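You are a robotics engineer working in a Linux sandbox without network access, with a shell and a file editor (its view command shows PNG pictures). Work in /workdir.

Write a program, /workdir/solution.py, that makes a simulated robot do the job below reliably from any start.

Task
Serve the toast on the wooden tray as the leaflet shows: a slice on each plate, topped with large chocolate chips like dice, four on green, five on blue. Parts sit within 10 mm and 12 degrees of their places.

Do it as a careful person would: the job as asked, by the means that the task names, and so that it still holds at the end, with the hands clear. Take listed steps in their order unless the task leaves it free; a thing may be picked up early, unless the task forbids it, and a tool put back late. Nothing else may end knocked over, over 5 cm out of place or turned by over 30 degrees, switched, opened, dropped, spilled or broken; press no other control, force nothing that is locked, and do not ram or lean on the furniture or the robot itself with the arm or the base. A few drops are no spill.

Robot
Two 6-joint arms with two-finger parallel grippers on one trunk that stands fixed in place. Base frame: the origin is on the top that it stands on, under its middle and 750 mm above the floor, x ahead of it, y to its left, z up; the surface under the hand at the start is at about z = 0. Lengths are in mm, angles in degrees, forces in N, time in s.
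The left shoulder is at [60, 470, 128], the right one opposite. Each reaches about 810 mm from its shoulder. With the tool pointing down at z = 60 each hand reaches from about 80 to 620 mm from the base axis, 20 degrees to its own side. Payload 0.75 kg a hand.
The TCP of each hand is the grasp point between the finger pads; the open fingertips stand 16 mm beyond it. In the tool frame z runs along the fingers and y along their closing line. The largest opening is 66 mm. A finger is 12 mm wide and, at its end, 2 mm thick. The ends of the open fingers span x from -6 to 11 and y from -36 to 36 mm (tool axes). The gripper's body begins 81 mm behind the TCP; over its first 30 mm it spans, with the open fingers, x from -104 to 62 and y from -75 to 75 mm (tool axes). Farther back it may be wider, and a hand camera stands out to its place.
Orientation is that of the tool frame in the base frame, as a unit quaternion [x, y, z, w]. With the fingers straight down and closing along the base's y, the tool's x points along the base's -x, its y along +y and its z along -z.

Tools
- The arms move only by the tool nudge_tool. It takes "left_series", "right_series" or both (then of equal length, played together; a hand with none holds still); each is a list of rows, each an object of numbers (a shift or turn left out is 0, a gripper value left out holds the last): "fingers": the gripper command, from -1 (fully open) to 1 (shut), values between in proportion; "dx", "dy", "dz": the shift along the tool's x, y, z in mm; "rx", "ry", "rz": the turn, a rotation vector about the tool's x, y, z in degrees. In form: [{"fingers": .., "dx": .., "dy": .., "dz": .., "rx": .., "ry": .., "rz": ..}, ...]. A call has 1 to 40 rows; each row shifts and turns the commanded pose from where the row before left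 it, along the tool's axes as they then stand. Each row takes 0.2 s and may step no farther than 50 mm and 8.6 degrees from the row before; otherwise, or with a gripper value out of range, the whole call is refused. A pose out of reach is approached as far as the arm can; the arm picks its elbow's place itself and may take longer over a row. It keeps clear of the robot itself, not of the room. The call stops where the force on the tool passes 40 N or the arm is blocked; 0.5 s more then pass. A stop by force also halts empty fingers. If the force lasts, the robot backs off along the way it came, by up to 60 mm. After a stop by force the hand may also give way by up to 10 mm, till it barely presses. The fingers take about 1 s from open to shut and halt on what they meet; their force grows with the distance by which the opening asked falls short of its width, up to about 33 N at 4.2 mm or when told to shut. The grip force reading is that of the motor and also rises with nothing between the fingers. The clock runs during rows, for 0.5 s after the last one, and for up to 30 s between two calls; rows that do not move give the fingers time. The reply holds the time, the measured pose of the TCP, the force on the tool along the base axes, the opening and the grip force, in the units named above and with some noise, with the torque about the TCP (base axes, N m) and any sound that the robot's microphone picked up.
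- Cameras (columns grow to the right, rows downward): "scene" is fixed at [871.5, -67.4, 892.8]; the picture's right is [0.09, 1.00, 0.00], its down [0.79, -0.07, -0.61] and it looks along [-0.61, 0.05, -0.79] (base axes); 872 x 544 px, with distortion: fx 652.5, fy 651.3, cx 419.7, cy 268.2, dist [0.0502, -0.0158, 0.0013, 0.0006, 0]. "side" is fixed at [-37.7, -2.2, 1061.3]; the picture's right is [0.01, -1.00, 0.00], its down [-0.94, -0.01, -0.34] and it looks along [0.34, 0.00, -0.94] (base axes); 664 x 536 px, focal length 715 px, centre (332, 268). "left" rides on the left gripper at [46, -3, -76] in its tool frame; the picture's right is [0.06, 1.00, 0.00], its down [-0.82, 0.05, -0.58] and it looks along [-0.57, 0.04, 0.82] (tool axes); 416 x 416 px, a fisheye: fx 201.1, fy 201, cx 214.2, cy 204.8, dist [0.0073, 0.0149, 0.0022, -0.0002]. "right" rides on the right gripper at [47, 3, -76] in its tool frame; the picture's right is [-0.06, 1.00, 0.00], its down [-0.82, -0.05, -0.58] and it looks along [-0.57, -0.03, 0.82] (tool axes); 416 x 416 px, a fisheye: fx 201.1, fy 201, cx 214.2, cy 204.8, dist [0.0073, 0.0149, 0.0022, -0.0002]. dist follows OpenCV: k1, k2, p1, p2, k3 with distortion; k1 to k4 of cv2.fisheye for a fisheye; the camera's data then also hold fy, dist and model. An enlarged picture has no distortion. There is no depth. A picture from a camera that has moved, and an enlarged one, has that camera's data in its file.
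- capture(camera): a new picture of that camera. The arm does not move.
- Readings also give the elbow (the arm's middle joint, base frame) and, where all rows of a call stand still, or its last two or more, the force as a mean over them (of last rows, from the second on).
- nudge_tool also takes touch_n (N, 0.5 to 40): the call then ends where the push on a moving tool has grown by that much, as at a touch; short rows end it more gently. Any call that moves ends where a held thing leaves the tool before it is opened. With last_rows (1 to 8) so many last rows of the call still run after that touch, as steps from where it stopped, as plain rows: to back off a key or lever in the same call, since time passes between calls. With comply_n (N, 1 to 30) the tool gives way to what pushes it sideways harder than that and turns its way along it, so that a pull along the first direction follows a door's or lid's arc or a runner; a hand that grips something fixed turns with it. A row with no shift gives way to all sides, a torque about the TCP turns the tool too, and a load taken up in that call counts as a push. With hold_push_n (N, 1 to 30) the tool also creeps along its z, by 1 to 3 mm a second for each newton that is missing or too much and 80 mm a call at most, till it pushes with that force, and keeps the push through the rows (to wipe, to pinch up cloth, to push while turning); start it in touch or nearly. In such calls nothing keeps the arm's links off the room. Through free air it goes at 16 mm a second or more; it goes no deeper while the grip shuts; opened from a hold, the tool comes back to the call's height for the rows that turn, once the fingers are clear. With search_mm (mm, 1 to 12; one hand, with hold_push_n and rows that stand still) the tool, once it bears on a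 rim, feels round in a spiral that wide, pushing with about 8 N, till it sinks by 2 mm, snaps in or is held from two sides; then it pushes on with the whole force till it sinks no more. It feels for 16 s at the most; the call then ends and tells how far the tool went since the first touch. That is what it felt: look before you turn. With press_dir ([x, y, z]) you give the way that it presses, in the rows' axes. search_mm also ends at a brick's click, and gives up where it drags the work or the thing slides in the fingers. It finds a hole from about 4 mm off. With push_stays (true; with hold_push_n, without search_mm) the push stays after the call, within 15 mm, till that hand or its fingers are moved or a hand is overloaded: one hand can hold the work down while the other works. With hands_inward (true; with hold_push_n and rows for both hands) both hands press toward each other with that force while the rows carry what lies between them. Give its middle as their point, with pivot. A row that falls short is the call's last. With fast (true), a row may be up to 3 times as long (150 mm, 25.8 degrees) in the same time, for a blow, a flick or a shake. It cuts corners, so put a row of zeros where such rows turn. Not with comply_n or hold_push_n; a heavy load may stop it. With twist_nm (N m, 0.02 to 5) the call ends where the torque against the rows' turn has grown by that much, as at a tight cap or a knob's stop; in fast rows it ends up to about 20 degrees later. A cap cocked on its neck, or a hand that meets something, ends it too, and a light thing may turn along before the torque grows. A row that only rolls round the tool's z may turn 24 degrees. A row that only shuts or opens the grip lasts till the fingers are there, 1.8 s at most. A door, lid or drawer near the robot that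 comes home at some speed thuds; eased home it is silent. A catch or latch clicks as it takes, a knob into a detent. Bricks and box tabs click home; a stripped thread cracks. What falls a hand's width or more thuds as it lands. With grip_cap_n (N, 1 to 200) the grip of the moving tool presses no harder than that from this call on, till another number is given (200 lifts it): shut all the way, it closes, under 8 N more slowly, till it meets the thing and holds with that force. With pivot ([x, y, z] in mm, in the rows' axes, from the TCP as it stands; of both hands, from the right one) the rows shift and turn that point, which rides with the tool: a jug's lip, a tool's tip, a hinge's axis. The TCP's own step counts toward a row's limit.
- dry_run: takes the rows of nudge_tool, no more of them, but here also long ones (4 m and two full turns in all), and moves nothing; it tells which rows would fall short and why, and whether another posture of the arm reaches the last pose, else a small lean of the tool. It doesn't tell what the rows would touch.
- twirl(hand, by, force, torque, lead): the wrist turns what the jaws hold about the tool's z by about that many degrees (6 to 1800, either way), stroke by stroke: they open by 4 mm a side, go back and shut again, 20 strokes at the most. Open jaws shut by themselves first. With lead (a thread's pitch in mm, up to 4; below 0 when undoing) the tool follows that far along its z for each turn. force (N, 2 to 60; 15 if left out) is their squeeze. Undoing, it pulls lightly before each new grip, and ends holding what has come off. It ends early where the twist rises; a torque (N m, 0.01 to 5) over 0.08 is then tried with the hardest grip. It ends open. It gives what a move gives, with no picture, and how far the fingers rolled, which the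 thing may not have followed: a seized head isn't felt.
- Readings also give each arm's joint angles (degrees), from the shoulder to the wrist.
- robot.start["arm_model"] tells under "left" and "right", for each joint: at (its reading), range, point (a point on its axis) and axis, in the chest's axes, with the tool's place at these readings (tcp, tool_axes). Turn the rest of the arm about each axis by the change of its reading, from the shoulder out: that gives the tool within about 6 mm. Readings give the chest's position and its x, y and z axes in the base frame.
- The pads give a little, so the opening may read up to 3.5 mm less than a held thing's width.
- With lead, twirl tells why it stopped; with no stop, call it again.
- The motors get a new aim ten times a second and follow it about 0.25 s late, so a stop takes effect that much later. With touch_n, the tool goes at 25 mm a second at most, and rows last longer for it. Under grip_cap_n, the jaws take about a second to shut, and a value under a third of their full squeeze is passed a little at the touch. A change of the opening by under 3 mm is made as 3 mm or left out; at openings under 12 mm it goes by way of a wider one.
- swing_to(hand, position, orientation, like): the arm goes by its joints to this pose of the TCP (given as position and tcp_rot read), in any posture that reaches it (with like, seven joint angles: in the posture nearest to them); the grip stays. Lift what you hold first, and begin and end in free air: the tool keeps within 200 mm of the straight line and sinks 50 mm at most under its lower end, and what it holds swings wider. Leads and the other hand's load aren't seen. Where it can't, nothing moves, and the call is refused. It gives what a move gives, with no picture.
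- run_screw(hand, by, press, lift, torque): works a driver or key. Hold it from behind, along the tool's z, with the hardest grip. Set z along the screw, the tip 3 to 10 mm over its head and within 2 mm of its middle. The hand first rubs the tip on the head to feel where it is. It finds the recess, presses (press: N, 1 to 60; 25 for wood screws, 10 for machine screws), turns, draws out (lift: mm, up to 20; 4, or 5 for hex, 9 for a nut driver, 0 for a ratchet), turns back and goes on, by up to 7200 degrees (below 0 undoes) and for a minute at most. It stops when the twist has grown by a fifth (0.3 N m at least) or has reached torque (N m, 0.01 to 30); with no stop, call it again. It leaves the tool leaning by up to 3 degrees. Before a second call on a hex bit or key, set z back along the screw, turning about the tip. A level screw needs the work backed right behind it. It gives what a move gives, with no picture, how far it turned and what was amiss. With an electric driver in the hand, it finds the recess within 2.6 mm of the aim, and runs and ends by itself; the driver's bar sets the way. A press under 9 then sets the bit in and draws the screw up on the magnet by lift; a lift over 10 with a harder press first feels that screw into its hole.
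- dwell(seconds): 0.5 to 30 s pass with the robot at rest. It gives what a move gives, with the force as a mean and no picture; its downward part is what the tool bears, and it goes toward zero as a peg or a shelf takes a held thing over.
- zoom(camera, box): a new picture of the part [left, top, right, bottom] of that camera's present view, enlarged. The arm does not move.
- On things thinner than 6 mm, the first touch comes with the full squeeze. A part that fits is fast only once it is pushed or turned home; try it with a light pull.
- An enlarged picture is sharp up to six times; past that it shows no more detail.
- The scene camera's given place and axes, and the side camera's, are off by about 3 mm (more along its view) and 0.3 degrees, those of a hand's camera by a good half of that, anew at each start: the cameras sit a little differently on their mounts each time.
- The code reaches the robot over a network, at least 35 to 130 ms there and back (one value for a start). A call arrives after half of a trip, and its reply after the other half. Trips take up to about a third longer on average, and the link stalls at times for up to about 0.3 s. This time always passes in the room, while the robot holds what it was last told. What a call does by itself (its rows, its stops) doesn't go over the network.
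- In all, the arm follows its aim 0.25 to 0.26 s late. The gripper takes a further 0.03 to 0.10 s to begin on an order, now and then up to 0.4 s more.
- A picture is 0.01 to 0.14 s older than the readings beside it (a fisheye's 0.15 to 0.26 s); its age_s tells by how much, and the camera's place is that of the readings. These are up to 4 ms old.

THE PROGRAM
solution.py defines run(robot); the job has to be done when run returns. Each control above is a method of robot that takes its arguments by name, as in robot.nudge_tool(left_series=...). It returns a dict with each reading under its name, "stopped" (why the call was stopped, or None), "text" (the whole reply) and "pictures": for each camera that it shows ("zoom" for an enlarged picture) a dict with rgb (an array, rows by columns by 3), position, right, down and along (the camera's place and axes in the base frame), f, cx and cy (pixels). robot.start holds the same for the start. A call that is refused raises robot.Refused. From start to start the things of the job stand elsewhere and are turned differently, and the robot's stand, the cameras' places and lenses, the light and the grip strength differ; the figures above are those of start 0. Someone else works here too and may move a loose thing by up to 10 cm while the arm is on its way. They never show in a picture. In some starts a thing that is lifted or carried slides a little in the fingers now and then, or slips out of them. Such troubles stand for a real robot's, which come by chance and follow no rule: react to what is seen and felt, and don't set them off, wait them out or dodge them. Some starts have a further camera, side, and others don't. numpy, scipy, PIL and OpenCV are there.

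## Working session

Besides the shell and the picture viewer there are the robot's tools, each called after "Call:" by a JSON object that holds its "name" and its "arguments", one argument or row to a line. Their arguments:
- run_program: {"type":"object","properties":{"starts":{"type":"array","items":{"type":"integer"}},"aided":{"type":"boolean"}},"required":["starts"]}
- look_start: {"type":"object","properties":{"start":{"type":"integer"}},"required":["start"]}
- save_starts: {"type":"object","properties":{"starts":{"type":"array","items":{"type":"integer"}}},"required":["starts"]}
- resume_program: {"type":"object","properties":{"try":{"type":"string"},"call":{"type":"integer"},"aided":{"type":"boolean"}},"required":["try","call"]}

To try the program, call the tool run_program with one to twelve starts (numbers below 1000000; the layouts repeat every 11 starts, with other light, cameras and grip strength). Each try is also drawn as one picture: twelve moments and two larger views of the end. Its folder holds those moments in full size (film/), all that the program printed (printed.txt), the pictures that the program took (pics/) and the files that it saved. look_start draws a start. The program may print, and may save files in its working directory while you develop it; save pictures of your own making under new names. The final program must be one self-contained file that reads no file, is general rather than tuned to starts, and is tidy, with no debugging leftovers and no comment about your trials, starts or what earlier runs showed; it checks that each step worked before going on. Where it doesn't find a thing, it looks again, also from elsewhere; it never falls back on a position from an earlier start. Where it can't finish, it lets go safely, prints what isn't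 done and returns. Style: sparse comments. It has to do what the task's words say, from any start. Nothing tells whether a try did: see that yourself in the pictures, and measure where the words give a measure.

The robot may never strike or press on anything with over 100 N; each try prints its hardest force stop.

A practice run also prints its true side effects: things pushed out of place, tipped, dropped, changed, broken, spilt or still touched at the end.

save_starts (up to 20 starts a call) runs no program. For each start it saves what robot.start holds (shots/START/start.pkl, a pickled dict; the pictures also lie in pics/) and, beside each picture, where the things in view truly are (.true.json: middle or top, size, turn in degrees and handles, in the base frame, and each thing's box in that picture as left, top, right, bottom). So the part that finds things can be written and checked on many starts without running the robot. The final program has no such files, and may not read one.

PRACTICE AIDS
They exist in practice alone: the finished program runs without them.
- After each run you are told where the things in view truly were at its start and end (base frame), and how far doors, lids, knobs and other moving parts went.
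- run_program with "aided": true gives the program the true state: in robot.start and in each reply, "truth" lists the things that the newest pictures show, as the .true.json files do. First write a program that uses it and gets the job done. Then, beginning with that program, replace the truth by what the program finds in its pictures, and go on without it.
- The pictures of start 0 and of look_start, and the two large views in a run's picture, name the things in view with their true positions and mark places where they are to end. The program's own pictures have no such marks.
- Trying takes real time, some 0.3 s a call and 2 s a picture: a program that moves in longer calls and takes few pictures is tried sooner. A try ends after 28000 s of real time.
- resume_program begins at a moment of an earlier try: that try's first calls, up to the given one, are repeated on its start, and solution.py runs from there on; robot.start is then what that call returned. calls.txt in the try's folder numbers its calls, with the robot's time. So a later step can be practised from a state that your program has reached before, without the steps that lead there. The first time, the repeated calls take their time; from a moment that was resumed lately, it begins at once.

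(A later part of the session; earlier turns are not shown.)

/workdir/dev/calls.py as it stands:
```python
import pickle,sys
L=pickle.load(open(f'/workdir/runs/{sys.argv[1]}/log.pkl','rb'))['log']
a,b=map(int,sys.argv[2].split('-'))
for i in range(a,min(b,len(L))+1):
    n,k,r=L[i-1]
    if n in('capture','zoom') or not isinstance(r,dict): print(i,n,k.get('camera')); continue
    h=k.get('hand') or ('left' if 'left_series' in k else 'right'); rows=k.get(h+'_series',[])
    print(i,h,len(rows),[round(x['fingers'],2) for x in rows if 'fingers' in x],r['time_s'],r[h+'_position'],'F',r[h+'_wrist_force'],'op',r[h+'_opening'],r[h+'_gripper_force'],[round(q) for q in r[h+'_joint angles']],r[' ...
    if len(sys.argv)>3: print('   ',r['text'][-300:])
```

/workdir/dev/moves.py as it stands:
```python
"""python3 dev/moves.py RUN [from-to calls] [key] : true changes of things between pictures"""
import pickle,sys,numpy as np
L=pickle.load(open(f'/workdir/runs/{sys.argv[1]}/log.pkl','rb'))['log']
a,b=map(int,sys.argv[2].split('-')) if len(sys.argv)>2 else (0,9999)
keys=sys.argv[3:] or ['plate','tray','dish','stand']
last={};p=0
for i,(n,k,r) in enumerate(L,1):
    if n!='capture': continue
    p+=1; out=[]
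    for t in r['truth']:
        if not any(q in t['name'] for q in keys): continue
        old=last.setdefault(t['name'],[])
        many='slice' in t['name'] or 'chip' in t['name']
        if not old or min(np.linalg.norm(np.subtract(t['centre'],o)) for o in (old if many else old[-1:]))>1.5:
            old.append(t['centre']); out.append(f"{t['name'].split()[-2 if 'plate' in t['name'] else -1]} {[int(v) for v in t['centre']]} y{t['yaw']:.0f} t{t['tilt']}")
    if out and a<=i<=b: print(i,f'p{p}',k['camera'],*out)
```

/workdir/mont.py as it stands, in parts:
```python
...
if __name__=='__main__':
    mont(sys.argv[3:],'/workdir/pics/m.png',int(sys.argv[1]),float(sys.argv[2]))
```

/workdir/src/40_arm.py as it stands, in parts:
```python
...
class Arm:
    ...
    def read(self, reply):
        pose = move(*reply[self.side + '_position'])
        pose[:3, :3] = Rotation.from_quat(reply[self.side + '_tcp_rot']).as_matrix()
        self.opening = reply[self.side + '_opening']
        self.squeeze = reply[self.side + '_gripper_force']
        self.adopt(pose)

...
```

Call:
{"name": "run_program", "arguments": {
  "starts": [20,21,22,23,24,25,26,27,28,29,30,12],
  "aided": true
}}

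```text
start 20: the program ran to its end; ended at 883 s after 485 calls; force stops 0; side effects: none; picture: runs/029_start20/film.png
truly, at the start (base frame, mm): wooden tray middle [242.0, 9.0, 9.0], turned 90.0 degrees; green plate middle [222.0, 350.0, 10.0], turned -117.0 degrees; toast slice middle [372.0, 300.0, 67.0], turned -85.0 degrees; large chocolate chip middle [403.0, -388.0, 10.0], turned -70.0 degrees; large chocolate chip middle [426.0, -354.0, 10.0], turned -23.0 degrees; large chocolate chip middle [413.0, -315.0, 10.0], turned 24.0 degrees; large chocolate chip middle [375.0, -301.0, 10.0], turned 71.0 degrees; blue plate middle [62.0, -269.0, 10.0], turned 97.0 degrees; toast slice middle [424.0, 304.0, 67.0], turned -85.0 degrees; large chocolate chip middle [340.0, -322.0, 10.0], turned 118.0 degrees; large chocolate chip middle [334.0, -362.0, 10.0], turned 165.0 degrees; large chocolate chip middle [362.0, -392.0, 10.0], turned -148.0 degrees; large chocolate chip middle [395.0, -353.0, 10.0], turned -101.0 degrees; large chocolate chip middle [363.0, -343.0, 10.0], turned -54.0 degrees; wide yellow dish middle [379.0, -348.0, 16.0], turned -70.0 degrees; wooden toast stand middle [398.0, 302.0, 28.0], turned -85.0 degrees
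truly, at the end (base frame, mm): wooden tray middle [241.0, 9.0, 9.0], turned 90.0 degrees; green plate middle [240.0, 90.0, 15.0], turned 164.0 degrees; toast slice middle [248.0, -70.0, 23.0], turned -90.0 degrees; large chocolate chip middle [273.0, -97.0, 35.0], turned -29.0 degrees; large chocolate chip middle [268.0, -48.0, 35.0], turned 21.0 degrees; large chocolate chip middle [244.0, -70.0, 35.0], turned 64.0 degrees; large chocolate chip middle [215.0, 64.0, 35.0], turned 126.0 degrees; blue plate middle [240.0, -71.0, 15.0], turned -123.0 degrees; toast slice middle [245.0, 90.0, 23.0], turned -89.0 degrees; large chocolate chip middle [216.0, 114.0, 35.0], turned -127.0 degrees; large chocolate chip middle [270.0, 116.0, 35.0], turned -62.0 degrees; large chocolate chip middle [215.0, -49.0, 34.0], turned -88.0 degrees; large chocolate chip middle [215.0, -96.0, 34.0], turned -52.0 degrees; large chocolate chip middle [270.0, 68.0, 35.0], turned 53.0 degrees; wide yellow dish middle [379.0, -348.0, 16.0], turned -70.0 degrees; wooden toast stand middle [396.0, 302.0, 28.0], turned -85.0 degrees
slice on the green plate: the rack is not where it was; looking again
chip 3 on green: the fingers missed the chip; looking again
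STOPPED 254 stopped in row 4 (right hand): the held thing left the tool; the commanded pose is now the measured one
chip 3 on green: stopped in row 4 (right hand): the held thing left the tool; the commanded pose is now the measured one; looking again
STOPPED 380 stopped in row 4 (right hand): the held thing left the tool; the commanded pose is now the measured one
chip 3 on blue: stopped in row 4 (right hand): the held thing left the tool; the commanded pose is now the measured one; looking again
The toast is served.
END plate 1.0 slice 1.3/2.3 y1 z23 chips 2.8/1.9 t0 | plate 1.4 slice 4.7/5.4 y0 z23 chips 5.1/4.7 t1
calls 485 pics 90 time 882.9

start 21: the program ran to its end; ended at 1099 s after 609 calls; force stops 0; side effects: none; picture: runs/029_start21/film.png
truly, at the start (base frame, mm): wooden tray middle [266.0, -14.0, 9.0], turned 21.0 degrees; green plate middle [173.0, 266.0, 10.0], turned -68.0 degrees; toast slice middle [408.0, 273.0, 67.0], turned -107.0 degrees; large chocolate chip middle [487.0, -388.0, 10.0], turned -119.0 degrees; large chocolate chip middle [527.0, -382.0, 10.0], turned -72.0 degrees; large chocolate chip middle [548.0, -347.0, 10.0], turned -25.0 degrees; large chocolate chip middle [534.0, -309.0, 10.0], turned 22.0 degrees; blue plate middle [243.0, -429.0, 10.0], turned -146.0 degrees; toast slice middle [458.0, 258.0, 67.0], turned -107.0 degrees; large chocolate chip middle [495.0, -296.0, 10.0], turned 69.0 degrees; large chocolate chip middle [461.0, -319.0, 10.0], turned 116.0 degrees; large chocolate chip middle [457.0, -360.0, 10.0], turned 163.0 degrees; large chocolate chip middle [507.0, -358.0, 10.0], turned -150.0 degrees; large chocolate chip middle [494.0, -327.0, 10.0], turned -103.0 degrees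; leaflet middle [628.0, 9.0, 133.0], turned -91.0 degrees; wooden toast stand middle [433.0, 266.0, 28.0], turned -107.0 degrees
truly, at the end (base frame, mm): wooden tray middle [266.0, -14.0, 9.0], turned 21.0 degrees; green plate middle [341.0, 15.0, 15.0], turned -74.0 degrees; toast slice middle [339.0, 9.0, 23.0], turned 23.0 degrees; large chocolate chip middle [221.0, -62.0, 35.0], turned -56.0 degrees; large chocolate chip middle [328.0, -22.0, 35.0], turned -24.0 degrees; large chocolate chip middle [174.0, -77.0, 35.0], turned 34.0 degrees; large chocolate chip middle [205.0, -9.0, 35.0], turned 83.0 degrees; blue plate middle [189.0, -38.0, 15.0], turned 88.0 degrees; toast slice middle [189.0, -43.0, 23.0], turned -166.0 degrees; large chocolate chip middle [307.0, 31.0, 35.0], turned 129.0 degrees; large chocolate chip middle [190.0, -42.0, 35.0], turned 176.0 degrees; large chocolate chip middle [391.0, 10.0, 21.0], turned 46.0 degrees; large chocolate chip middle [374.0, -3.0, 34.0], turned -79.0 degrees; large chocolate chip middle [353.0, 48.0, 34.0], turned -43.0 degrees; wide yellow dish middle [501.0, -343.0, 16.0], turned -119.0 degrees; wooden toast stand middle [433.0, 266.0, 28.0], turned -107.0 degrees
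green plate on the tray: the green plate is not where it was; looking again
green plate on the tray: the green plate is not where it was; looking again
slice on the green plate: the slice is not where it should be; looking again
STOPPED 223 stopped in row 6 (right hand): the held thing left the tool; the commanded pose is now the measured one
chip 1 on green: stopped in row 6 (right hand): the held thing left the tool; the commanded pose is now the measured one; looking again
STOPPED 256 stopped in row 4 (right hand): the held thing left the tool; the commanded pose is now the measured one
chip 1 on green: stopped in row 4 (right hand): the held thing left the tool; the commanded pose is now the measured one; looking again
chip 3 on green: the fingers missed the chip; looking again
chip 5 on blue: the chip cannot be reached; looking again
chip 5 on blue: the chip cannot be reached; looking again
chip 5 on blue: the chip cannot be reached; looking again
chip 5 on blue: the chip cannot be reached; looking again
chip 5 on blue: the chip cannot be reached; looking again
chip 5 on blue: the chip cannot be reached; looking again
chip 5 on blue: the chip cannot be reached; looking again
Stopped: no success with: chip 5 on blue
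Not done: chip 5 on blue
END plate 0.6 slice 5.0/4.7 y2 z23 chips 3.3/4.4 t1 | plate 5.2 slice 3.5/2.5 y-7 z23 chips 35.3/38.4 t0
calls 609 pics 139 time 1098.5

start 22: the program ran to its end; ended at 303 s after 173 calls; force stops 0; side effects: none; picture: runs/029_start22/film.png
truly, at the start (base frame, mm): wooden tray middle [255.0, 17.0, 9.0], turned 22.0 degrees; green plate middle [122.0, 290.0, 10.0], turned 72.0 degrees; toast slice middle [349.0, 329.0, 67.0], turned -109.0 degrees; large chocolate chip middle [478.0, -306.0, 10.0], turned -107.0 degrees; large chocolate chip middle [516.0, -292.0, 10.0], turned -60.0 degrees; large chocolate chip middle [529.0, -254.0, 10.0], turned -13.0 degrees; large chocolate chip middle [507.0, -219.0, 10.0], turned 34.0 degrees; blue plate middle [201.0, -276.0, 10.0], turned 52.0 degrees; toast slice middle [398.0, 312.0, 67.0], turned -109.0 degrees; large chocolate chip middle [466.0, -215.0, 10.0], turned 81.0 degrees; large chocolate chip middle [438.0, -244.0, 10.0], turned 128.0 degrees; large chocolate chip middle [443.0, -285.0, 10.0], turned 175.0 degrees; large chocolate chip middle [492.0, -273.0, 10.0], turned -138.0 degrees; large chocolate chip middle [472.0, -246.0, 10.0], turned -91.0 degrees; leaflet middle [569.0, 83.0, 133.0], turned -91.0 degrees; wide yellow dish middle [482.0, -259.0, 16.0], turned -107.0 degrees
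truly, at the end (base frame, mm): wooden tray middle [255.0, 17.0, 9.0], turned 22.0 degrees; green plate middle [331.0, 44.0, 15.0], turned 64.0 degrees; toast slice middle [349.0, 329.0, 67.0], turned -109.0 degrees; large chocolate chip middle [478.0, -306.0, 10.0], turned -107.0 degrees; large chocolate chip middle [516.0, -292.0, 10.0], turned -60.0 degrees; large chocolate chip middle [529.0, -254.0, 10.0], turned -13.0 degrees; large chocolate chip middle [507.0, -219.0, 10.0], turned 34.0 degrees; blue plate middle [191.0, -13.0, 15.0], turned 64.0 degrees; toast slice middle [398.0, 312.0, 67.0], turned -109.0 degrees; large chocolate chip middle [466.0, -215.0, 10.0], turned 81.0 degrees; large chocolate chip middle [438.0, -244.0, 10.0], turned 128.0 degrees; large chocolate chip middle [443.0, -285.0, 10.0], turned 175.0 degrees; large chocolate chip middle [492.0, -273.0, 10.0], turned -138.0 degrees; large chocolate chip middle [472.0, -246.0, 10.0], turned -91.0 degrees; wooden toast stand middle [373.0, 320.0, 28.0], turned -109.0 degrees; wide yellow dish middle [482.0, -259.0, 16.0], turned -107.0 degrees
blue plate on the tray: the blue plate cannot be reached; looking again
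blue plate on the tray: the blue plate cannot be reached; looking again
blue plate on the tray: the blue plate cannot be reached; looking again
blue plate on the tray: the blue plate cannot be reached; looking again
blue plate on the tray: the blue plate cannot be reached; looking again
blue plate on the tray: the blue plate cannot be reached; looking again
Stopped: no success with: blue plate on the tray
Not done: blue plate on the tray, slice on the green plate, slice on the blue plate, chip 1 on green, chip 2 on green, chip 3 on green, chip 4 on green, chip 1 on blue, chip 2 on blue, chip 3 on blue, chip 4 on blue, chip 5 on blue
END plate 3.5 slice 275.4/276.5 y49 z67 chips 325.3/566.3 t0 | plate 11.1 slice 383.6/376.5 y49 z67 chips 385.8/592.5 t0
calls 173 pics 52 time 303.1

start 23: the program ran to its end; ended at 936 s after 532 calls; force stops 0; side effects: none; picture: runs/029_start23/film.png
truly, at the start (base frame, mm): wooden tray middle [281.0, 12.0, 9.0], turned 83.0 degrees; green plate middle [158.0, 305.0, 10.0], turned 86.0 degrees; toast slice middle [351.0, 328.0, 67.0], turned -94.0 degrees; large chocolate chip middle [567.0, -281.0, 10.0], turned -52.0 degrees; large chocolate chip middle [578.0, -242.0, 10.0], turned -5.0 degrees; large chocolate chip middle [553.0, -209.0, 10.0], turned 42.0 degrees; large chocolate chip middle [512.0, -208.0, 10.0], turned 89.0 degrees; blue plate middle [148.0, -307.0, 10.0], turned -19.0 degrees; toast slice middle [403.0, 325.0, 67.0], turned -94.0 degrees; large chocolate chip middle [486.0, -239.0, 10.0], turned 136.0 degrees; large chocolate chip middle [494.0, -279.0, 10.0], turned -177.0 degrees; large chocolate chip middle [530.0, -298.0, 10.0], turned -130.0 degrees; large chocolate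 chip middle [548.0, -251.0, 10.0], turned -83.0 degrees; large chocolate chip middle [514.0, -251.0, 10.0], turned -36.0 degrees; leaflet middle [569.0, 142.0, 133.0], turned -92.0 degrees; wide yellow dish middle [531.0, -251.0, 16.0], turned -52.0 degrees
truly, at the end (base frame, mm): wooden tray middle [281.0, 12.0, 9.0], turned 83.0 degrees; green plate middle [290.0, 93.0, 15.0], turned 90.0 degrees; toast slice middle [276.0, -66.0, 23.0], turned -96.0 degrees; large chocolate chip middle [270.0, -66.0, 35.0], turned 1.0 degrees; large chocolate chip middle [266.0, 120.0, 35.0], turned 57.0 degrees; large chocolate chip middle [242.0, -88.0, 35.0], turned 54.0 degrees; large chocolate chip middle [246.0, -42.0, 35.0], turned 120.0 degrees; blue plate middle [269.0, -67.0, 15.0], turned 43.0 degrees; toast slice middle [297.0, 93.0, 23.0], turned -96.0 degrees; large chocolate chip middle [323.0, 114.0, 35.0], turned -135.0 degrees; large chocolate chip middle [299.0, -94.0, 35.0], turned -147.0 degrees; large chocolate chip middle [301.0, -47.0, 35.0], turned -84.0 degrees; large chocolate chip middle [263.0, 69.0, 34.0], turned -82.0 degrees; large chocolate chip middle [317.0, 67.0, 35.0], turned -10.0 degrees; wooden toast stand middle [375.0, 327.0, 28.0], turned -93.0 degrees; wide yellow dish middle [532.0, -250.0, 16.0], turned -52.0 degrees
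STOPPED 151 stopped in row 2 (right hand): the held thing left the tool; the commanded pose is now the measured one
chip 1 on green: the fingers missed the chip; looking again
STOPPED 184 stopped in row 4 (right hand): the held thing left the tool; the commanded pose is now the measured one
chip 1 on green: stopped in row 4 (right hand): the held thing left the tool; the commanded pose is now the measured one; looking again
chip 3 on green: the fingers missed the chip; looking again
chip 5 on blue: the fingers missed the chip; looking again
chip 5 on blue: the fingers missed the chip; looking again
The toast is served.
END plate 1.1 slice 3.6/4.3 y1 z23 chips 3.4/4.0 t1 | plate 2.5 slice 3.5/4.5 y1 z23 chips 4.3/4.2 t1
calls 532 pics 97 time 935.4

start 24: the program ran to its end; ended at 871 s after 500 calls; force stops 0; side effects: none; picture: runs/029_start24/film.png
truly, at the start (base frame, mm): wooden tray middle [287.0, 28.0, 9.0], turned 177.0 degrees; green plate middle [172.0, 271.0, 10.0], turned -28.0 degrees; toast slice middle [374.0, 240.0, 67.0], turned -90.0 degrees; large chocolate chip middle [486.0, -421.0, 10.0], turned -115.0 degrees; large chocolate chip middle [526.0, -413.0, 10.0], turned -68.0 degrees; large chocolate chip middle [544.0, -376.0, 10.0], turned -21.0 degrees; large chocolate chip middle [527.0, -339.0, 10.0], turned 26.0 degrees; blue plate middle [150.0, -197.0, 10.0], turned 11.0 degrees; toast slice middle [426.0, 239.0, 67.0], turned -90.0 degrees; large chocolate chip middle [487.0, -329.0, 10.0], turned 73.0 degrees; large chocolate chip middle [455.0, -354.0, 10.0], turned 120.0 degrees; large chocolate chip middle [454.0, -395.0, 10.0], turned 167.0 degrees; large chocolate chip middle [504.0, -390.0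, 10.0], turned -146.0 degrees; large chocolate chip middle [489.0, -360.0, 10.0], turned -99.0 degrees; wide yellow dish middle [497.0, -375.0, 16.0], turned -115.0 degrees; wooden toast stand middle [400.0, 239.0, 28.0], turned -90.0 degrees
truly, at the end (base frame, mm): wooden tray middle [287.0, 28.0, 9.0], turned 177.0 degrees; green plate middle [206.0, 35.0, 15.0], turned -53.0 degrees; toast slice middle [205.0, 41.0, 23.0], turned 177.0 degrees; large chocolate chip middle [387.0, -2.0, 35.0], turned -46.0 degrees; large chocolate chip middle [338.0, 0.0, 35.0], turned -24.0 degrees; large chocolate chip middle [345.0, 57.0, 35.0], turned 24.0 degrees; large chocolate chip middle [365.0, 31.0, 35.0], turned 72.0 degrees; blue plate middle [363.0, 24.0, 15.0], turned -10.0 degrees; toast slice middle [363.0, 30.0, 23.0], turned -5.0 degrees; large chocolate chip middle [229.0, 8.0, 35.0], turned 130.0 degrees; large chocolate chip middle [230.0, 61.0, 35.0], turned -151.0 degrees; large chocolate chip middle [183.0, 64.0, 35.0], turned -105.0 degrees; large chocolate chip middle [392.0, 54.0, 35.0], turned -78.0 degrees; large chocolate chip middle [179.0, 11.0, 35.0], turned -37.0 degrees; wooden toast stand middle [401.0, 239.0, 28.0], turned -90.0 degrees; wide yellow dish middle [502.0, -372.0, 16.0], turned -116.0 degrees
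blue plate on the tray: the blue plate cannot be reached; looking again
STOPPED 141 stopped in row 2 (left hand): the held thing left the tool; the commanded pose is now the measured one
STOPPED 326 stopped in row 4 (right hand): the held thing left the tool; the commanded pose is now the measured one
chip 3 on blue: stopped in row 4 (right hand): the held thing left the tool; the commanded pose is now the measured one; looking again
STOPPED 356 stopped in row 4 (right hand): the held thing left the tool; the commanded pose is now the measured one
chip 3 on blue: stopped in row 4 (right hand): the held thing left the tool; the commanded pose is now the measured one; looking again
STOPPED 386 stopped in row 3 (right hand): the held thing left the tool; the commanded pose is now the measured one
chip 3 on blue: stopped in row 3 (right hand): the held thing left the tool; the commanded pose is now the measured one; looking again
The toast is served.
END plate 2.8 slice 6.2/3.5 y0 z23 chips 4.8/3.0 t1 | plate 4.9 slice 6.2/3.3 y-2 z23 chips 7.8/4.3 t1
calls 500 pics 91 time 871.2

start 25: the program ran to its end; ended at 701 s after 384 calls; force stops 0; side effects: none; picture: runs/029_start25/film.png
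truly, at the start (base frame, mm): wooden tray middle [260.0, -45.0, 9.0], turned 4.0 degrees; green plate middle [208.0, 301.0, 10.0], turned -27.0 degrees; toast slice middle [404.0, 253.0, 67.0], turned -122.0 degrees; large chocolate chip middle [477.0, -319.0, 10.0], turned -102.0 degrees; large chocolate chip middle [514.0, -302.0, 10.0], turned -55.0 degrees; large chocolate chip middle [524.0, -262.0, 10.0], turned -8.0 degrees; large chocolate chip middle [499.0, -229.0, 10.0], turned 39.0 degrees; blue plate middle [278.0, -294.0, 10.0], turned -94.0 degrees; toast slice middle [448.0, 225.0, 67.0], turned -122.0 degrees; large chocolate chip middle [459.0, -229.0, 10.0], turned 86.0 degrees; large chocolate chip middle [432.0, -260.0, 10.0], turned 133.0 degrees; large chocolate chip middle [441.0, -300.0, 10.0], turned 180.0 degrees; large chocolate chip middle [488.0, -284.0, 10.0], turned -133.0 degrees; large chocolate chip middle [467.0, -258.0, 10.0], turned -86.0 degrees; wide yellow dish middle [478.0, -271.0, 16.0], turned -102.0 degrees; wooden toast stand middle [426.0, 239.0, 28.0], turned -122.0 degrees
truly, at the end (base frame, mm): wooden tray middle [260.0, -45.0, 9.0], turned 4.0 degrees; green plate middle [179.0, -52.0, 15.0], turned -24.0 degrees; toast slice middle [181.0, -46.0, 23.0], turned -176.0 degrees; large chocolate chip middle [321.0, -67.0, 34.0], turned -57.0 degrees; large chocolate chip middle [316.0, -13.0, 35.0], turned -11.0 degrees; large chocolate chip middle [340.0, -38.0, 35.0], turned 22.0 degrees; large chocolate chip middle [204.0, -76.0, 35.0], turned 82.0 degrees; blue plate middle [341.0, -41.0, 15.0], turned -69.0 degrees; toast slice middle [342.0, -33.0, 23.0], turned -176.0 degrees; large chocolate chip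 middle [157.0, -78.0, 34.0], turned 131.0 degrees; large chocolate chip middle [154.0, -24.0, 35.0], turned 177.0 degrees; large chocolate chip middle [368.0, -65.0, 35.0], turned -153.0 degrees; large chocolate chip middle [362.0, -8.0, 35.0], turned -118.0 degrees; large chocolate chip middle [202.0, -23.0, 35.0], turned -40.0 degrees; wooden toast stand middle [425.0, 239.0, 28.0], turned -122.0 degrees; wide yellow dish middle [478.0, -271.0, 16.0], turned -102.0 degrees
The toast is served.
END plate 1.4 slice 2.8/4.0 y0 z23 chips 1.5/3.6 t1 | plate 1.7 slice 3.9/5.4 y0 z23 chips 2.9/4.0 t1
calls 384 pics 72 time 700.5

start 26: the program ran to its end; ended at 1228 s after 658 calls; force stops 0; side effects: none; picture: runs/029_start26/film.png
truly, at the start (base frame, mm): wooden tray middle [273.0, -42.0, 9.0], turned -170.0 degrees; green plate middle [206.0, 325.0, 10.0], turned -108.0 degrees; toast slice middle [399.0, 173.0, 67.0], turned -104.0 degrees; large chocolate chip middle [471.0, -366.0, 10.0], turned -84.0 degrees; large chocolate chip middle [501.0, -338.0, 10.0], turned -37.0 degrees; large chocolate chip middle [498.0, -297.0, 10.0], turned 10.0 degrees; large chocolate chip middle [464.0, -274.0, 10.0], turned 57.0 degrees; blue plate middle [242.0, -360.0, 10.0], turned -67.0 degrees; toast slice middle [450.0, 161.0, 67.0], turned -104.0 degrees; large chocolate chip middle [425.0, -286.0, 10.0], turned 104.0 degrees; large chocolate chip middle [410.0, -324.0, 10.0], turned 151.0 degrees; large chocolate chip middle [431.0, -360.0, 10.0], turned -162.0 degrees; large chocolate chip middle [471.0, -330.0, 10.0], turned -115.0 degrees; large chocolate chip middle [442.0, -312.0, 10.0], turned -68.0 degrees; wooden toast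 stand middle [424.0, 167.0, 28.0], turned -104.0 degrees; wide yellow dish middle [457.0, -321.0, 16.0], turned -84.0 degrees
truly, at the end (base frame, mm): wooden tray middle [273.0, -40.0, 9.0], turned -170.0 degrees; green plate middle [193.0, -57.0, 15.0], turned -95.0 degrees; toast slice middle [191.0, -53.0, 23.0], turned -170.0 degrees; large chocolate chip middle [384.0, -46.0, 35.0], turned -99.0 degrees; large chocolate chip middle [219.0, -77.0, 35.0], turned 9.0 degrees; large chocolate chip middle [389.0, -32.0, 35.0], turned 38.0 degrees; large chocolate chip middle [385.0, 17.0, 23.0], turned 96.0 degrees; blue plate middle [345.0, -26.0, 15.0], turned -76.0 degrees; toast slice middle [345.0, -22.0, 23.0], turned -170.0 degrees; large chocolate chip middle [403.0, -21.0, 23.0], turned 97.0 degrees; large chocolate chip middle [160.0, -32.0, 35.0], turned -149.0 degrees; large chocolate chip middle [389.0, 3.0, 24.0], turned -74.0 degrees; large chocolate chip middle [170.0, -87.0, 35.0], turned -55.0 degrees; large chocolate chip middle [209.0, -25.0, 35.0], turned -8.0 degrees; wide yellow dish middle [457.0, -321.0, 16.0], turned -84.0 degrees; wooden toast stand middle [424.0, 167.0, 28.0], turned -104.0 degrees
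STOPPED 291 stopped in row 21 (right hand): the held thing left the tool; the commanded pose is now the measured one
chip 3 on blue: stopped in row 21 (right hand): the held thing left the tool; the commanded pose is now the measured one; looking again
chip 5 on blue: no spare chip is to be seen; looking again
chip 1 on blue: the chip is not where it was; looking again
chip 1 on blue: the chip is not where it was; looking again
chip 1 on blue: the chip cannot be reached; looking again
chip 1 on blue: the chip cannot be reached; looking again
chip 1 on blue: the chip cannot be reached; looking again
chip 1 on blue: the chip cannot be reached; looking again
Stopped: no success with: chip 1 on blue
Not done: chip 1 on blue, chip 2 on blue, chip 3 on blue, chip 4 on blue, chip 5 on blue
END plate 2.9 slice 2.4/2.0 y0 z23 chips 4.9/3.4 t0 | plate 7.8 slice 7.4/1.4 y0 z23 chips 63.9/70.5 t126
calls 658 pics 180 time 1227.7

start 27: the program ran to its end; ended at 775 s after 406 calls; force stops 0; side effects: none; picture: runs/029_start27/film.png
truly, at the start (base frame, mm): wooden tray middle [269.0, 9.0, 9.0], turned -15.0 degrees; green plate middle [179.0, 287.0, 10.0], turned -48.0 degrees; toast slice middle [413.0, 270.0, 67.0], turned -106.0 degrees; large chocolate chip middle [448.0, -435.0, 10.0], turned -90.0 degrees; large chocolate chip middle [481.0, -411.0, 10.0], turned -43.0 degrees; large chocolate chip middle [482.0, -370.0, 10.0], turned 4.0 degrees; large chocolate chip middle [451.0, -344.0, 10.0], turned 51.0 degrees; blue plate middle [166.0, -261.0, 10.0], turned 12.0 degrees; toast slice middle [463.0, 256.0, 67.0], turned -106.0 degrees; large chocolate chip middle [411.0, -351.0, 10.0], turned 98.0 degrees; large chocolate chip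 middle [392.0, -387.0, 10.0], turned 145.0 degrees; large chocolate chip middle [408.0, -424.0, 10.0], turned -168.0 degrees; large chocolate chip middle [452.0, -400.0, 10.0], turned -121.0 degrees; large chocolate chip middle [425.0, -379.0, 10.0], turned -74.0 degrees; wide yellow dish middle [439.0, -389.0, 16.0], turned -90.0 degrees; wooden toast stand middle [438.0, 263.0, 28.0], turned -106.0 degrees
truly, at the end (base frame, mm): wooden tray middle [269.0, 10.0, 9.0], turned -15.0 degrees; green plate middle [188.0, 25.0, 15.0], turned -50.0 degrees; toast slice middle [194.0, 30.0, 23.0], turned 164.0 degrees; large chocolate chip middle [314.0, -31.0, 35.0], turned -29.0 degrees; large chocolate chip middle [330.0, 20.0, 35.0], turned 37.0 degrees; large chocolate chip middle [346.0, -9.0, 35.0], turned 65.0 degrees; large chocolate chip middle [206.0, -4.0, 35.0], turned 105.0 degrees; blue plate middle [349.0, -11.0, 15.0], turned -21.0 degrees; toast slice middle [351.0, -6.0, 23.0], turned -13.0 degrees; large chocolate chip middle [157.0, 9.0, 34.0], turned 156.0 degrees; large chocolate chip middle [174.0, 59.0, 35.0], turned -136.0 degrees; large chocolate chip middle [362.0, -41.0, 35.0], turned -107.0 degrees; large chocolate chip middle [380.0, 13.0, 35.0], turned -31.0 degrees; large chocolate chip middle [222.0, 48.0, 36.0], turned 1.0 degrees; wide yellow dish middle [438.0, -389.0, 16.0], turned -90.0 degrees; wooden toast stand middle [437.0, 263.0, 28.0], turned -106.0 degrees
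The toast is served.
END plate 6.6 slice 4.4/5.8 y-1 z23 chips 4.3/5.8 t1 | plate 1.8 slice 3.9/2.7 y2 z23 chips 4.8/7.1 t0
calls 406 pics 76 time 774.4

start 28: the program ran to its end; ended at 678 s after 359 calls; force stops 0; side effects: none; picture: runs/029_start28/film.png
truly, at the start (base frame, mm): wooden tray middle [274.0, -12.0, 9.0], turned 1.0 degrees; green plate middle [163.0, 277.0, 10.0], turned 115.0 degrees; toast slice middle [431.0, 204.0, 67.0], turned -94.0 degrees; large chocolate chip middle [498.0, -424.0, 10.0], turned -79.0 degrees; large chocolate chip middle [526.0, -394.0, 10.0], turned -32.0 degrees; large chocolate chip middle [519.0, -353.0, 10.0], turned 15.0 degrees; large chocolate chip middle [484.0, -333.0, 10.0], turned 62.0 degrees; blue plate middle [263.0, -298.0, 10.0], turned -131.0 degrees; toast slice middle [483.0, 200.0, 67.0], turned -94.0 degrees; large chocolate chip middle [446.0, -348.0, 10.0], turned 109.0 degrees; large chocolate chip middle [434.0, -387.0, 10.0], turned 156.0 degrees; large chocolate chip middle [457.0, -421.0, 10.0], turned -157.0 degrees; large chocolate chip middle [495.0, -388.0, 10.0], turned -110.0 degrees; large chocolate chip middle [465.0, -372.0, 10.0], turned -63.0 degrees; wooden toast stand middle [457.0, 202.0, 28.0], turned -94.0 degrees; leaflet middle [624.0, -30.0, 133.0], turned -90.0 degrees
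truly, at the end (base frame, mm): wooden tray middle [274.0, -12.0, 9.0], turned 1.0 degrees; green plate middle [192.0, -15.0, 15.0], turned 135.0 degrees; toast slice middle [192.0, -7.0, 23.0], turned -177.0 degrees; large chocolate chip middle [332.0, -39.0, 35.0], turned -33.0 degrees; large chocolate chip middle [328.0, 19.0, 35.0], turned 43.0 degrees; large chocolate chip middle [356.0, -10.0, 35.0], turned 43.0 degrees; large chocolate chip middle [216.0, -37.0, 35.0], turned 124.0 degrees; blue plate middle [354.0, -9.0, 15.0], turned -120.0 degrees; toast slice middle [353.0, -4.0, 23.0], turned -177.0 degrees; large chocolate chip middle [169.0, -40.0, 34.0], turned 169.0 degrees; large chocolate chip middle [168.0, 17.0, 35.0], turned -145.0 degrees; large chocolate chip middle [379.0, -34.0, 35.0], turned -127.0 degrees; large chocolate chip middle [376.0, 19.0, 35.0], turned -57.0 degrees; large chocolate chip middle [215.0, 15.0, 35.0], turned -4.0 degrees; wide yellow dish middle [481.0, -380.0, 16.0], turned -79.0 degrees; wooden toast stand middle [456.0, 202.0, 28.0], turned -94.0 degrees
The toast is served.
END plate 1.9 slice 3.8/5.3 y2 z23 chips 3.9/3.5 t1 | plate 1.9 slice 4.3/2.5 y2 z23 chips 3.9/4.4 t0
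calls 359 pics 70 time 677.6

start 29: the program ran to its end; ended at 735 s after 418 calls; force stops 0; side effects: none; picture: runs/029_start29/film.png
truly, at the start (base frame, mm): wooden tray middle [286.0, 20.0, 9.0], turned 174.0 degrees; green plate middle [214.0, 306.0, 10.0], turned 174.0 degrees; toast slice middle [377.0, 262.0, 67.0], turned -84.0 degrees; large chocolate chip middle [458.0, -332.0, 10.0], turned -89.0 degrees; large chocolate chip middle [490.0, -307.0, 10.0], turned -42.0 degrees; large chocolate chip middle [491.0, -266.0, 10.0], turned 5.0 degrees; large chocolate chip middle [459.0, -240.0, 10.0], turned 52.0 degrees; blue plate middle [147.0, -254.0, 10.0], turned 90.0 degrees; toast slice middle [428.0, 268.0, 67.0], turned -84.0 degrees; large chocolate chip middle [419.0, -249.0, 10.0], turned 99.0 degrees; large chocolate chip middle [401.0, -286.0, 10.0], turned 146.0 degrees; large chocolate chip middle [418.0, -323.0, 10.0], turned -167.0 degrees; large chocolate chip middle [461.0, -296.0, 10.0], turned -120.0 degrees; large chocolate chip middle [434.0, -276.0, 10.0], turned -73.0 degrees; wide yellow dish middle [448.0, -286.0, 16.0], turned -89.0 degrees; wooden toast stand middle [403.0, 265.0, 28.0], turned -84.0 degrees
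truly, at the end (base frame, mm): wooden tray middle [286.0, 20.0, 9.0], turned 174.0 degrees; green plate middle [204.0, 26.0, 15.0], turned 166.0 degrees; toast slice middle [363.0, 16.0, 23.0], turned -3.0 degrees; large chocolate chip middle [337.0, -17.0, 35.0], turned -59.0 degrees; large chocolate chip middle [343.0, 41.0, 35.0], turned 3.0 degrees; large chocolate chip middle [364.0, 13.0, 35.0], turned 35.0 degrees; large chocolate chip middle [225.0, 1.0, 32.0], turned 96.0 degrees; blue plate middle [362.0, 13.0, 15.0], turned 62.0 degrees; toast slice middle [205.0, 34.0, 22.0], turned 173.0 degrees; large chocolate chip middle [179.0, 9.0, 32.0], turned 145.0 degrees; large chocolate chip middle [186.0, 61.0, 33.0], turned -149.0 degrees; large chocolate chip middle [386.0, -16.0, 35.0], turned -107.0 degrees; large chocolate chip middle [391.0, 40.0, 35.0], turned -31.0 degrees; large chocolate chip middle [230.0, 53.0, 33.0], turned -12.0 degrees; wooden toast stand middle [403.0, 265.0, 28.0], turned -84.0 degrees; wide yellow dish middle [448.0, -286.0, 16.0], turned -89.0 degrees
blue plate on the tray: the blue plate cannot be reached; looking again
The toast is served.
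END plate 2.9 slice 2.9/5.4 y-1 z22 chips 4.9/2.8 t1 | plate 4.8 slice 4.2/0.9 y3 z23 chips 5.1/4.6 t0
calls 418 pics 76 time 734.3

start 30: the program ran to its end; ended at 787 s after 413 calls; force stops 0; side effects: none; picture: runs/029_start30/film.png
truly, at the start (base frame, mm): wooden tray middle [245.0, 0.0, 9.0], turned -90.0 degrees; green plate middle [18.0, 178.0, 10.0], turned -17.0 degrees; toast slice middle [334.0, 283.0, 67.0], turned -94.0 degrees; large chocolate chip middle [378.0, -335.0, 10.0], turned -81.0 degrees; large chocolate chip middle [407.0, -305.0, 10.0], turned -34.0 degrees; large chocolate chip middle [402.0, -265.0, 10.0], turned 13.0 degrees; large chocolate chip middle [367.0, -244.0, 10.0], turned 60.0 degrees; blue plate middle [123.0, -274.0, 10.0], turned 179.0 degrees; toast slice middle [386.0, 280.0, 67.0], turned -94.0 degrees; large chocolate chip middle [329.0, -257.0, 10.0], turned 107.0 degrees; large chocolate chip middle [316.0, -296.0, 10.0], turned 154.0 degrees; large chocolate chip middle [338.0, -330.0, 10.0], turned -159.0 degrees; large chocolate chip middle [377.0, -299.0, 10.0], turned -112.0 degrees; large chocolate chip middle [347.0, -282.0, 10.0], turned -65.0 degrees; wide yellow dish middle [362.0, -290.0, 16.0], turned -81.0 degrees; leaflet middle [572.0, 28.0, 133.0], turned -90.0 degrees
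truly, at the end (base frame, mm): wooden tray middle [245.0, 1.0, 9.0], turned -90.0 degrees; green plate middle [242.0, 81.0, 15.0], turned -48.0 degrees; toast slice middle [247.0, -79.0, 23.0], turned -90.0 degrees; large chocolate chip middle [272.0, -105.0, 36.0], turned -50.0 degrees; large chocolate chip middle [247.0, -81.0, 35.0], turned 10.0 degrees; large chocolate chip middle [220.0, 54.0, 34.0], turned 29.0 degrees; large chocolate chip middle [219.0, 107.0, 34.0], turned 165.0 degrees; blue plate middle [238.0, -79.0, 15.0], turned -120.0 degrees; toast slice middle [251.0, 81.0, 23.0], turned -91.0 degrees; large chocolate chip middle [274.0, 60.0, 35.0], turned -161.0 degrees; large chocolate chip middle [274.0, 107.0, 35.0], turned -87.0 degrees; large chocolate chip middle [217.0, -55.0, 34.0], turned -113.0 degrees; large chocolate chip middle [273.0, -57.0, 35.0], turned -82.0 degrees; large chocolate chip middle [217.0, -103.0, 34.0], turned -33.0 degrees; wide yellow dish middle [361.0, -291.0, 16.0], turned -81.0 degrees; wooden toast stand middle [359.0, 282.0, 28.0], turned -94.0 degrees
blue plate on the tray: the blue plate cannot be reached; looking again
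chip 2 on green: the fingers missed the chip; looking again
The toast is served.
END plate 3.2 slice 3.4/6.3 y-1 z23 chips 4.5/3.6 t1 | plate 7.1 slice 1.2/6.3 y0 z23 chips 2.2/3.4 t1
calls 413 pics 81 time 786.1

start 12: the program ran to its end; ended at 752 s after 395 calls; force stops 0; side effects: none; picture: runs/029_start12/film.png
truly, at the start (base frame, mm): wooden tray middle [281.0, 12.0, 9.0], turned 83.0 degrees; green plate middle [158.0, 305.0, 10.0], turned 86.0 degrees; toast slice middle [351.0, 328.0, 67.0], turned -94.0 degrees; large chocolate chip middle [567.0, -281.0, 10.0], turned -52.0 degrees; large chocolate chip middle [578.0, -242.0, 10.0], turned -5.0 degrees; large chocolate chip middle [553.0, -209.0, 10.0], turned 42.0 degrees; large chocolate chip middle [512.0, -208.0, 10.0], turned 89.0 degrees; blue plate middle [148.0, -307.0, 10.0], turned -19.0 degrees; toast slice middle [403.0, 325.0, 67.0], turned -94.0 degrees; large chocolate chip middle [486.0, -239.0, 10.0], turned 136.0 degrees; large chocolate chip middle [494.0, -279.0, 10.0], turned -177.0 degrees; large chocolate chip middle [530.0, -298.0, 10.0], turned -130.0 degrees; large chocolate chip middle [548.0, -251.0, 10.0], turned -83.0 degrees; large chocolate chip middle [514.0, -251.0, 10.0], turned -36.0 degrees; leaflet middle [569.0, 142.0, 133.0], turned -92.0 degrees; wooden toast stand middle [377.0, 326.0, 28.0], turned -94.0 degrees
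truly, at the end (base frame, mm): wooden tray middle [281.0, 12.0, 9.0], turned 83.0 degrees; green plate middle [290.0, 92.0, 15.0], turned -89.0 degrees; toast slice middle [278.0, -69.0, 23.0], turned -98.0 degrees; large chocolate chip middle [274.0, -69.0, 35.0], turned -8.0 degrees; large chocolate chip middle [261.0, 69.0, 35.0], turned 45.0 degrees; large chocolate chip middle [245.0, -90.0, 35.0], turned 63.0 degrees; large chocolate chip middle [253.0, -42.0, 35.0], turned 123.0 degrees; blue plate middle [272.0, -69.0, 15.0], turned 45.0 degrees; toast slice middle [296.0, 90.0, 23.0], turned -97.0 degrees; large chocolate chip middle [325.0, 116.0, 35.0], turned -140.0 degrees; large chocolate chip middle [298.0, -95.0, 35.0], turned -148.0 degrees; large chocolate chip middle [303.0, -50.0, 35.0], turned -84.0 degrees; large chocolate chip middle [267.0, 121.0, 35.0], turned -8.0 degrees; large chocolate chip middle [316.0, 64.0, 35.0], turned 10.0 degrees; wooden toast stand middle [375.0, 326.0, 28.0], turned -94.0 degrees; wide yellow dish middle [532.0, -249.0, 16.0], turned -51.0 degrees
STOPPED 100 stopped in row 1 (left hand): the held thing left the tool; the commanded pose is now the measured one
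The toast is served.
END plate 1.0 slice 3.2/3.7 y0 z23 chips 5.4/5.5 t0 | plate 1.1 slice 4.2/3.3 y-1 z23 chips 5.8/2.8 t1
calls 395 pics 72 time 751.5
```

```bash
cd /workdir; cut -c1-135 runs/029_start26/diag.txt | head -24
```

```text
l op 5.4/32.9 -> 3.1/33.6 h-130 l45 [47 p17] green [-0.9 -2.7  0.4] T [-0.7 -2.8] z5-24 y-106 t0
r op 5.1/33.0 -> 2.7/33.0 h120 l45 [77 p24] blue [-2.   3.6  0. ] T [-3.2  3.5] z5-24 y-88 t0
[88 p26] blue [-0.6  0.8  1.5] T [-1.6  1.2] z5-24 y-88 t0
l op 11.6/1.7 -> 11.6/1.6 h-114 l39 [116 p32] slice [-1.9  0.6  1.6 -0.3  0.9  0. ] T [-3.  -1.1] z17-30 y-180 t180
l op 11.6/1.6 -> 11.6/1.1 h-111 l47 [144 p38] slice [-0.4  5.7  2.4  0.5  0.7 -1.4] T [-0.5  4.4] z16-30 y179 t180
r op 14.6/7.9 -> 14.6/7.8 h133 l0 [169 p42] chip m0.33 [-4.  -0.1] T [-5.9  0.7] z29-41 y-159 t0
r op 15.6/5.5 -> 15.6/5.8 h118 l0 [192 p45] chip m0.35 [-4.  -0.7] T [-4.4 -0.9] z29-40 y-18 t0
r op 16.0/7.4 -> 16.0/7.5 h176 l0 [214 p48] chip m0.32 [-4.   0.3] T [-5.6 -1.2] z29-41 y-65 t0
r op 14.3/6.5 -> 14.3/6.4 h-135 l0 [236 p51] chip m0.26 [-3.3  1.1] T [-3.6  0.1] z29-40 y-1 t0
r op 15.6/7.4 -> 15.6/7.7 h73 l0 [257 p54] chip m0.30 [-2.7  1.6] T [-3.5  1.6] z29-41 y-48 t0
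r op 15.0/6.6 -> 15.0/6.9 h59 l0 [278 p57] chip m0.25 [-1.8  1.6] T [-3.1  2.1] z29-41 y-112 t0
r op 15.6/7.1 r op 15.0/6.2 -> 15.0/6.5 h35 l12 [334 p65] chip m0.37 [-2.3 -0.2] T [-2.6  0.6] z29-41 y92 t0
r op 13.9/8.2 -> 13.9/7.6 h12 l0 [356 p68] chip m0.00 [-0.4  2.9] T [-1.3  3. ] z29-40 y31 t0
[365 p71] refit rack 0.65->0.85
r op 15.0/7.5 -> 15.0/7.1 h-21 l0 [473 p120] refit slice 0.17->0.90
[481 p121] chip minf [-39.2  30.8] T [-2.5  3.8] z21-46 y-107 t128
[492 p123] slice [-8.   3.   2.5  0.1 -1.  -0. ] T [-7.   2.5] z17-29 y-180 t180
[503 p125] slice [-7.1  2.9  2.4  0.2 -1.6 -0.2] T [-7.   2.5] z17-29 y-180 t180
```

```bash
cd /workdir && python3 dev/moves.py 029_start26 280-490 chip slice blue | cut -c1-260; python3 dev/calls.py 029_start26 290-291 | cut -c1-110;  python3 dev/calls.py 029_start26 466-481 | cut -c1-110
```

```text
305 p59 scene chip [400, -13, 22] y88 t113
323 p64 right chip [369, 8, 82] y103 t0
334 p65 right chip [370, 5, 35] y102 t0 slice [350, -20, 23] y-171 t180
349 p67 right chip [333, -53, 81] y41 t1
356 p68 right chip [333, -54, 35] y41 t0
473 p120 right chip [383, -46, 81] y-94 t124 chip [379, -34, 33] y42 t2 chip [384, 17, 23] y95 t13 blue [345, -26, 15] y-76 t0 slice [337, -24, 23] y-167 t178 chip [403, -21, 23] y97 t16 chip [379, 6, 24] y-88 t60
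481 p121 right chip [378, -45, 34] y-97 t128 chip [382, -31, 33] y41 t2
290 right 9 [] 559.7 [425.5, -295.7, 66.8] F [0.5, 0.1, -2.4] op 15.6 5.7 [28, 13, 0, 105, -7, 58, 66] 
291 right 23 [] 564.9 [375.6, -11.2, 95.4] F [-0.8, -2.2, -0.6] op 0.0 8.1 [56, 38, 0, 59, -1, 75, 28] stopped
466 right 2 [] 870.5 [394.2, -24.0, 33.2] F [0.0, 0.8, 3.3] op 25.8 0.1 [51, 49, 0, 50, 5, 83, -143] 
467 right 2 [1.0] 872.5 [394.9, -23.7, 33.3] F [4.7, 4.9, 3.7] op 15.0 7.4 [51, 49, 0, 50, 5, 82, -143] 
468 right 1 [] 873.2 [394.9, -23.7, 33.3] F [4.4, 4.7, 3.4] op 15.0 6.9 [51, 49, 0, 50, 5, 82, -143] 
469 right 1 [] 874.0 [394.9, -23.7, 33.3] F [5.0, 5.2, 4.1] op 15.0 7.7 [51, 49, 0, 50, 5, 82, -143] 
470 right 1 [] 874.8 [395.0, -23.7, 33.4] F [4.0, 5.2, 3.7] op 15.0 7.5 [51, 49, 0, 50, 5, 82, -143] 
471 right 9 [] 877.2 [394.1, -24.3, 77.6] F [0.1, 1.0, -1.6] op 15.0 7.4 [51, 47, 0, 45, 5, 89, -143] 
472 right 6 [] 879.0 [374.6, -57.2, 95.5] F [1.0, 0.5, -1.5] op 15.0 7.1 [51, 37, 0, 60, 5, 85, -144] 
473 capture right
474 right 5 [] 881.3 [368.8, -55.0, 68.2] F [0.1, 0.4, 1.8] op 15.0 7.7 [51, 38, 0, 65, 5, 80, -143] 
475 right 2 [] 882.2 [365.9, -55.7, 57.6] F [1.1, 0.8, 0.0] op 15.0 7.2 [52, 38, 0, 66, 5, 79, -143] 
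476 right 2 [] 883.2 [366.4, -56.4, 61.3] F [3.5, 4.0, -1.3] op 15.0 7.6 [52, 37, 0, 66, 5, 79, -143] 
477 right 3 [] 884.3 [368.5, -56.5, 54.4] F [-0.2, 0.4, 2.1] op 15.0 7.2 [51, 38, 0, 66, 5, 77, -143] 
478 right 2 [0.24] 885.5 [368.5, -57.2, 52.4] F [-0.7, -2.2, -0.2] op 25.2 0.0 [51, 38, 0, 67, 5, 77, -143] 
479 right 5 [] 887.1 [367.7, -57.9, 83.6] F [1.1, 0.8, -2.8] op 25.2 0.1 [51, 36, 0, 64, 5, 82, -143] 
480 right 31 [-1.0] 894.5 [343.3, -26.3, 130.0] F [0.9, 0.4, -2.1] op 66.0 0.0 [56, 30, 0, 67, 5, 76, -2] 
481 capture right
```

```bash
cd /workdir && cat > dev/slips.py <<'EOF'
import pickle,glob,sys
for f in sorted(glob.glob(f'/workdir/runs/{sys.argv[1]}*/log.pkl')):
    L=pickle.load(open(f,'rb'))['log']
    for i,(n,k,r) in enumerate(L):
        if isinstance(r,dict) and r.get('stopped'):
            side='left' if 'left_series' in k else 'right'
            p=[x[2] for x in L[:i] if isinstance(x[2],dict) and side+'_opening' in x[2]][-1]
            rows=k[side+'_series']
            print(f.split('/')[-2],i+1,r['stopped'][11:18],'of',len(rows),[round(x['fingers'],2) for x in rows if 'fingers' in x],'z',p[side+'_position'][2],'->',r[side+'_position'][2],'op',p[side+'_opening'],p[side+'_gripper_force'],'->',r[side+'_opening'],r[side+'_gripper_force'])
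EOF
python3 dev/slips.py 029; python3 - <<'EOF'
import pickle,glob
for f in sorted(glob.glob('/workdir/runs/029*/log.pkl')):
    L=pickle.load(open(f,'rb'))['log']; out=[]
    for i,(n,k,r) in enumerate(L):
        if k.get('grip_cap_n')==6:
            s='left' if 'left_series' in k else 'right'
            out.append(f"{L[i+3][2][s+'_opening']:.1f}({L[i-2][2][s+'_wrist_force'][2]:.0f})")
    print(f.split('/')[-2][9:],*out)
EOF
```

```text
029_start12 100 row 1 ( of 1 [] z 115.2 -> 115.1 op 11.9 0.9 -> 11.2 1.2
029_start20 254 row 4 ( of 9 [] z 23.3 -> 38.4 op 14.3 4.3 -> 0.0 25.7
029_start20 380 row 4 ( of 9 [] z 26.2 -> 43.1 op 14.5 6.6 -> 0.0 15.1
029_start21 223 row 6 ( of 6 [] z 100.7 -> 60.7 op 13.4 3.4 -> 0.0 25.3
029_start21 256 row 4 ( of 9 [] z 29.0 -> 45.6 op 9.2 5.7 -> 0.0 25.0
029_start23 151 row 2 ( of 2 [1.0] z 28.5 -> 30.8 op 25.5 0.1 -> 0.0 12.1
029_start23 184 row 4 ( of 9 [] z 28.8 -> 44.4 op 14.3 6.2 -> 3.4 0.1
029_start24 141 row 2 ( of 2 [0.65] z 113.6 -> 113.5 op 30.0 0.1 -> 11.7 1.6
029_start24 326 row 4 ( of 9 [] z 23.3 -> 38.5 op 14.4 5.5 -> 0.0 0.4
029_start24 356 row 4 ( of 9 [] z 25.0 -> 40.1 op 13.8 5.2 -> 0.0 7.5
029_start24 386 row 3 ( of 9 [] z 25.7 -> 39.1 op 13.2 6.3 -> 0.0 2.8
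029_start26 291 row 21  of 23 [] z 66.8 -> 95.4 op 15.6 5.7 -> 0.0 8.1
12 15.2(2) 16.2(2) 16.5(2) 16.2(-0) 14.9(-2) 15.8(1) 14.9(2) 16.2(1) 15.5(0)
20 14.5(2) 13.3(1) 6.0(2) 14.3(0) 14.3(2) 15.6(2) 14.5(1) 13.9(2) 14.5(0) 15.1(2) 15.0(2) 15.5(-2)
21 13.4(2) 9.2(2) 14.1(-1) 14.5(1) 8.4(2) 14.9(2) 15.8(0) 13.9(-1) 15.1(2) 15.1(1) 15.5(2)
22
23 0.0(2) 14.3(2) 15.1(0) 15.4(2) 0.0(-2) 15.4(1) 14.3(2) 13.7(1) 15.4(1) 14.8(0) 16.2(-0) 5.9(2) 7.6(0) 12.9(1)
24 14.7(2) 15.9(1) 16.2(1) 15.6(1) 15.0(2) 15.9(1) 14.4(1) 13.8(1) 13.2(2) 14.1(2) 16.2(-2) 15.3(1)
25 15.0(0) 16.3(1) 16.6(-1) 15.4(-1) 16.3(1) 16.0(1) 16.0(1) 15.0(-1) 16.0(1)
26 14.6(1) 15.6(-2) 16.0(1) 14.3(-1) 15.6(1) 15.0(1) 15.6(2) 15.0(1) 13.9(0) 15.0(8)
27 14.8(1) 16.2(1) 15.8(1) 16.2(-1) 14.9(1) 15.1(1) 15.7(2) 16.4(1) 14.9(-0)
28 14.6(1) 15.9(2) 15.9(0) 16.5(2) 15.9(1) 14.0(2) 14.3(-2) 14.6(2) 16.5(1)
29 15.2(1) 16.4(1) 16.0(1) 15.6(-0) 16.0(-0) 16.0(1) 15.2(2) 14.0(1) 14.8(-1)
30 14.5(-1) 0.0(2) 15.4(2) 16.1(1) 16.1(2) 15.2(3) 15.4(1) 14.0(2) 16.1(1) 15.0(1)
```

```bash
cd /workdir
cat > dev/crop.py <<'EOF'
"""crop.py RUN pic:key:x,y,z ... -> crops about true things"""
import pickle,glob,sys,cv2,numpy as np
def load(run):
    L=pickle.load(open(f'/workdir/runs/{run}/log.pkl','rb'))['log']
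    files=sorted((f for f in glob.glob(f'/workdir/runs/{run}/pics/*.png') if '/000_' not in f),key=lambda f:int(f.split('/')[-1].split('_')[0]))
    return [(f,k,r) for f,(n,k,r) in zip(files,[x for x in L if x[0] in('capture','zoom')])]
EOF
python3 - <<'EOF'
exec(open('/workdir/dev/crop.py').read())
P=load('029_start26'); ims=[]
for n,(f,k,r) in enumerate(P,1):
    if k['camera'] not in('right','left'): continue
    for t in r['truth']:
        if 'chip' in t['name'] and (t['tilt']>50 or n in (40,42)):
            b=t['box']; w=max(b[2]-b[0],b[3]-b[1])
            if w>22 and len(ims)<16 and (t['tilt']>50 or len(ims)<4):
                im=cv2.imread(f); c=cv2.getRectSubPix(im,(64,64),((b[0]+b[2])/2,(b[1]+b[3])/2)); c=cv2.resize(c,None,fx=2.5,fy=2.5,interpolation=cv2.INTER_CUBIC)
                cv2.putText(c,f"{n} t{t['tilt']}",(2,12),0,.45,(0,0,255),1); ims.append(c)
while len(ims)%8: ims.append(ims[0]*0)
cv2.imwrite('/workdir/pics/m.png',np.vstack([np.hstack(ims[i:i+8]) for i in range(0,len(ims),8)]))
EOF
```

```text
Traceback (most recent call last):
  File "<stdin>", line 7, in <module>
KeyError: 'box'
```

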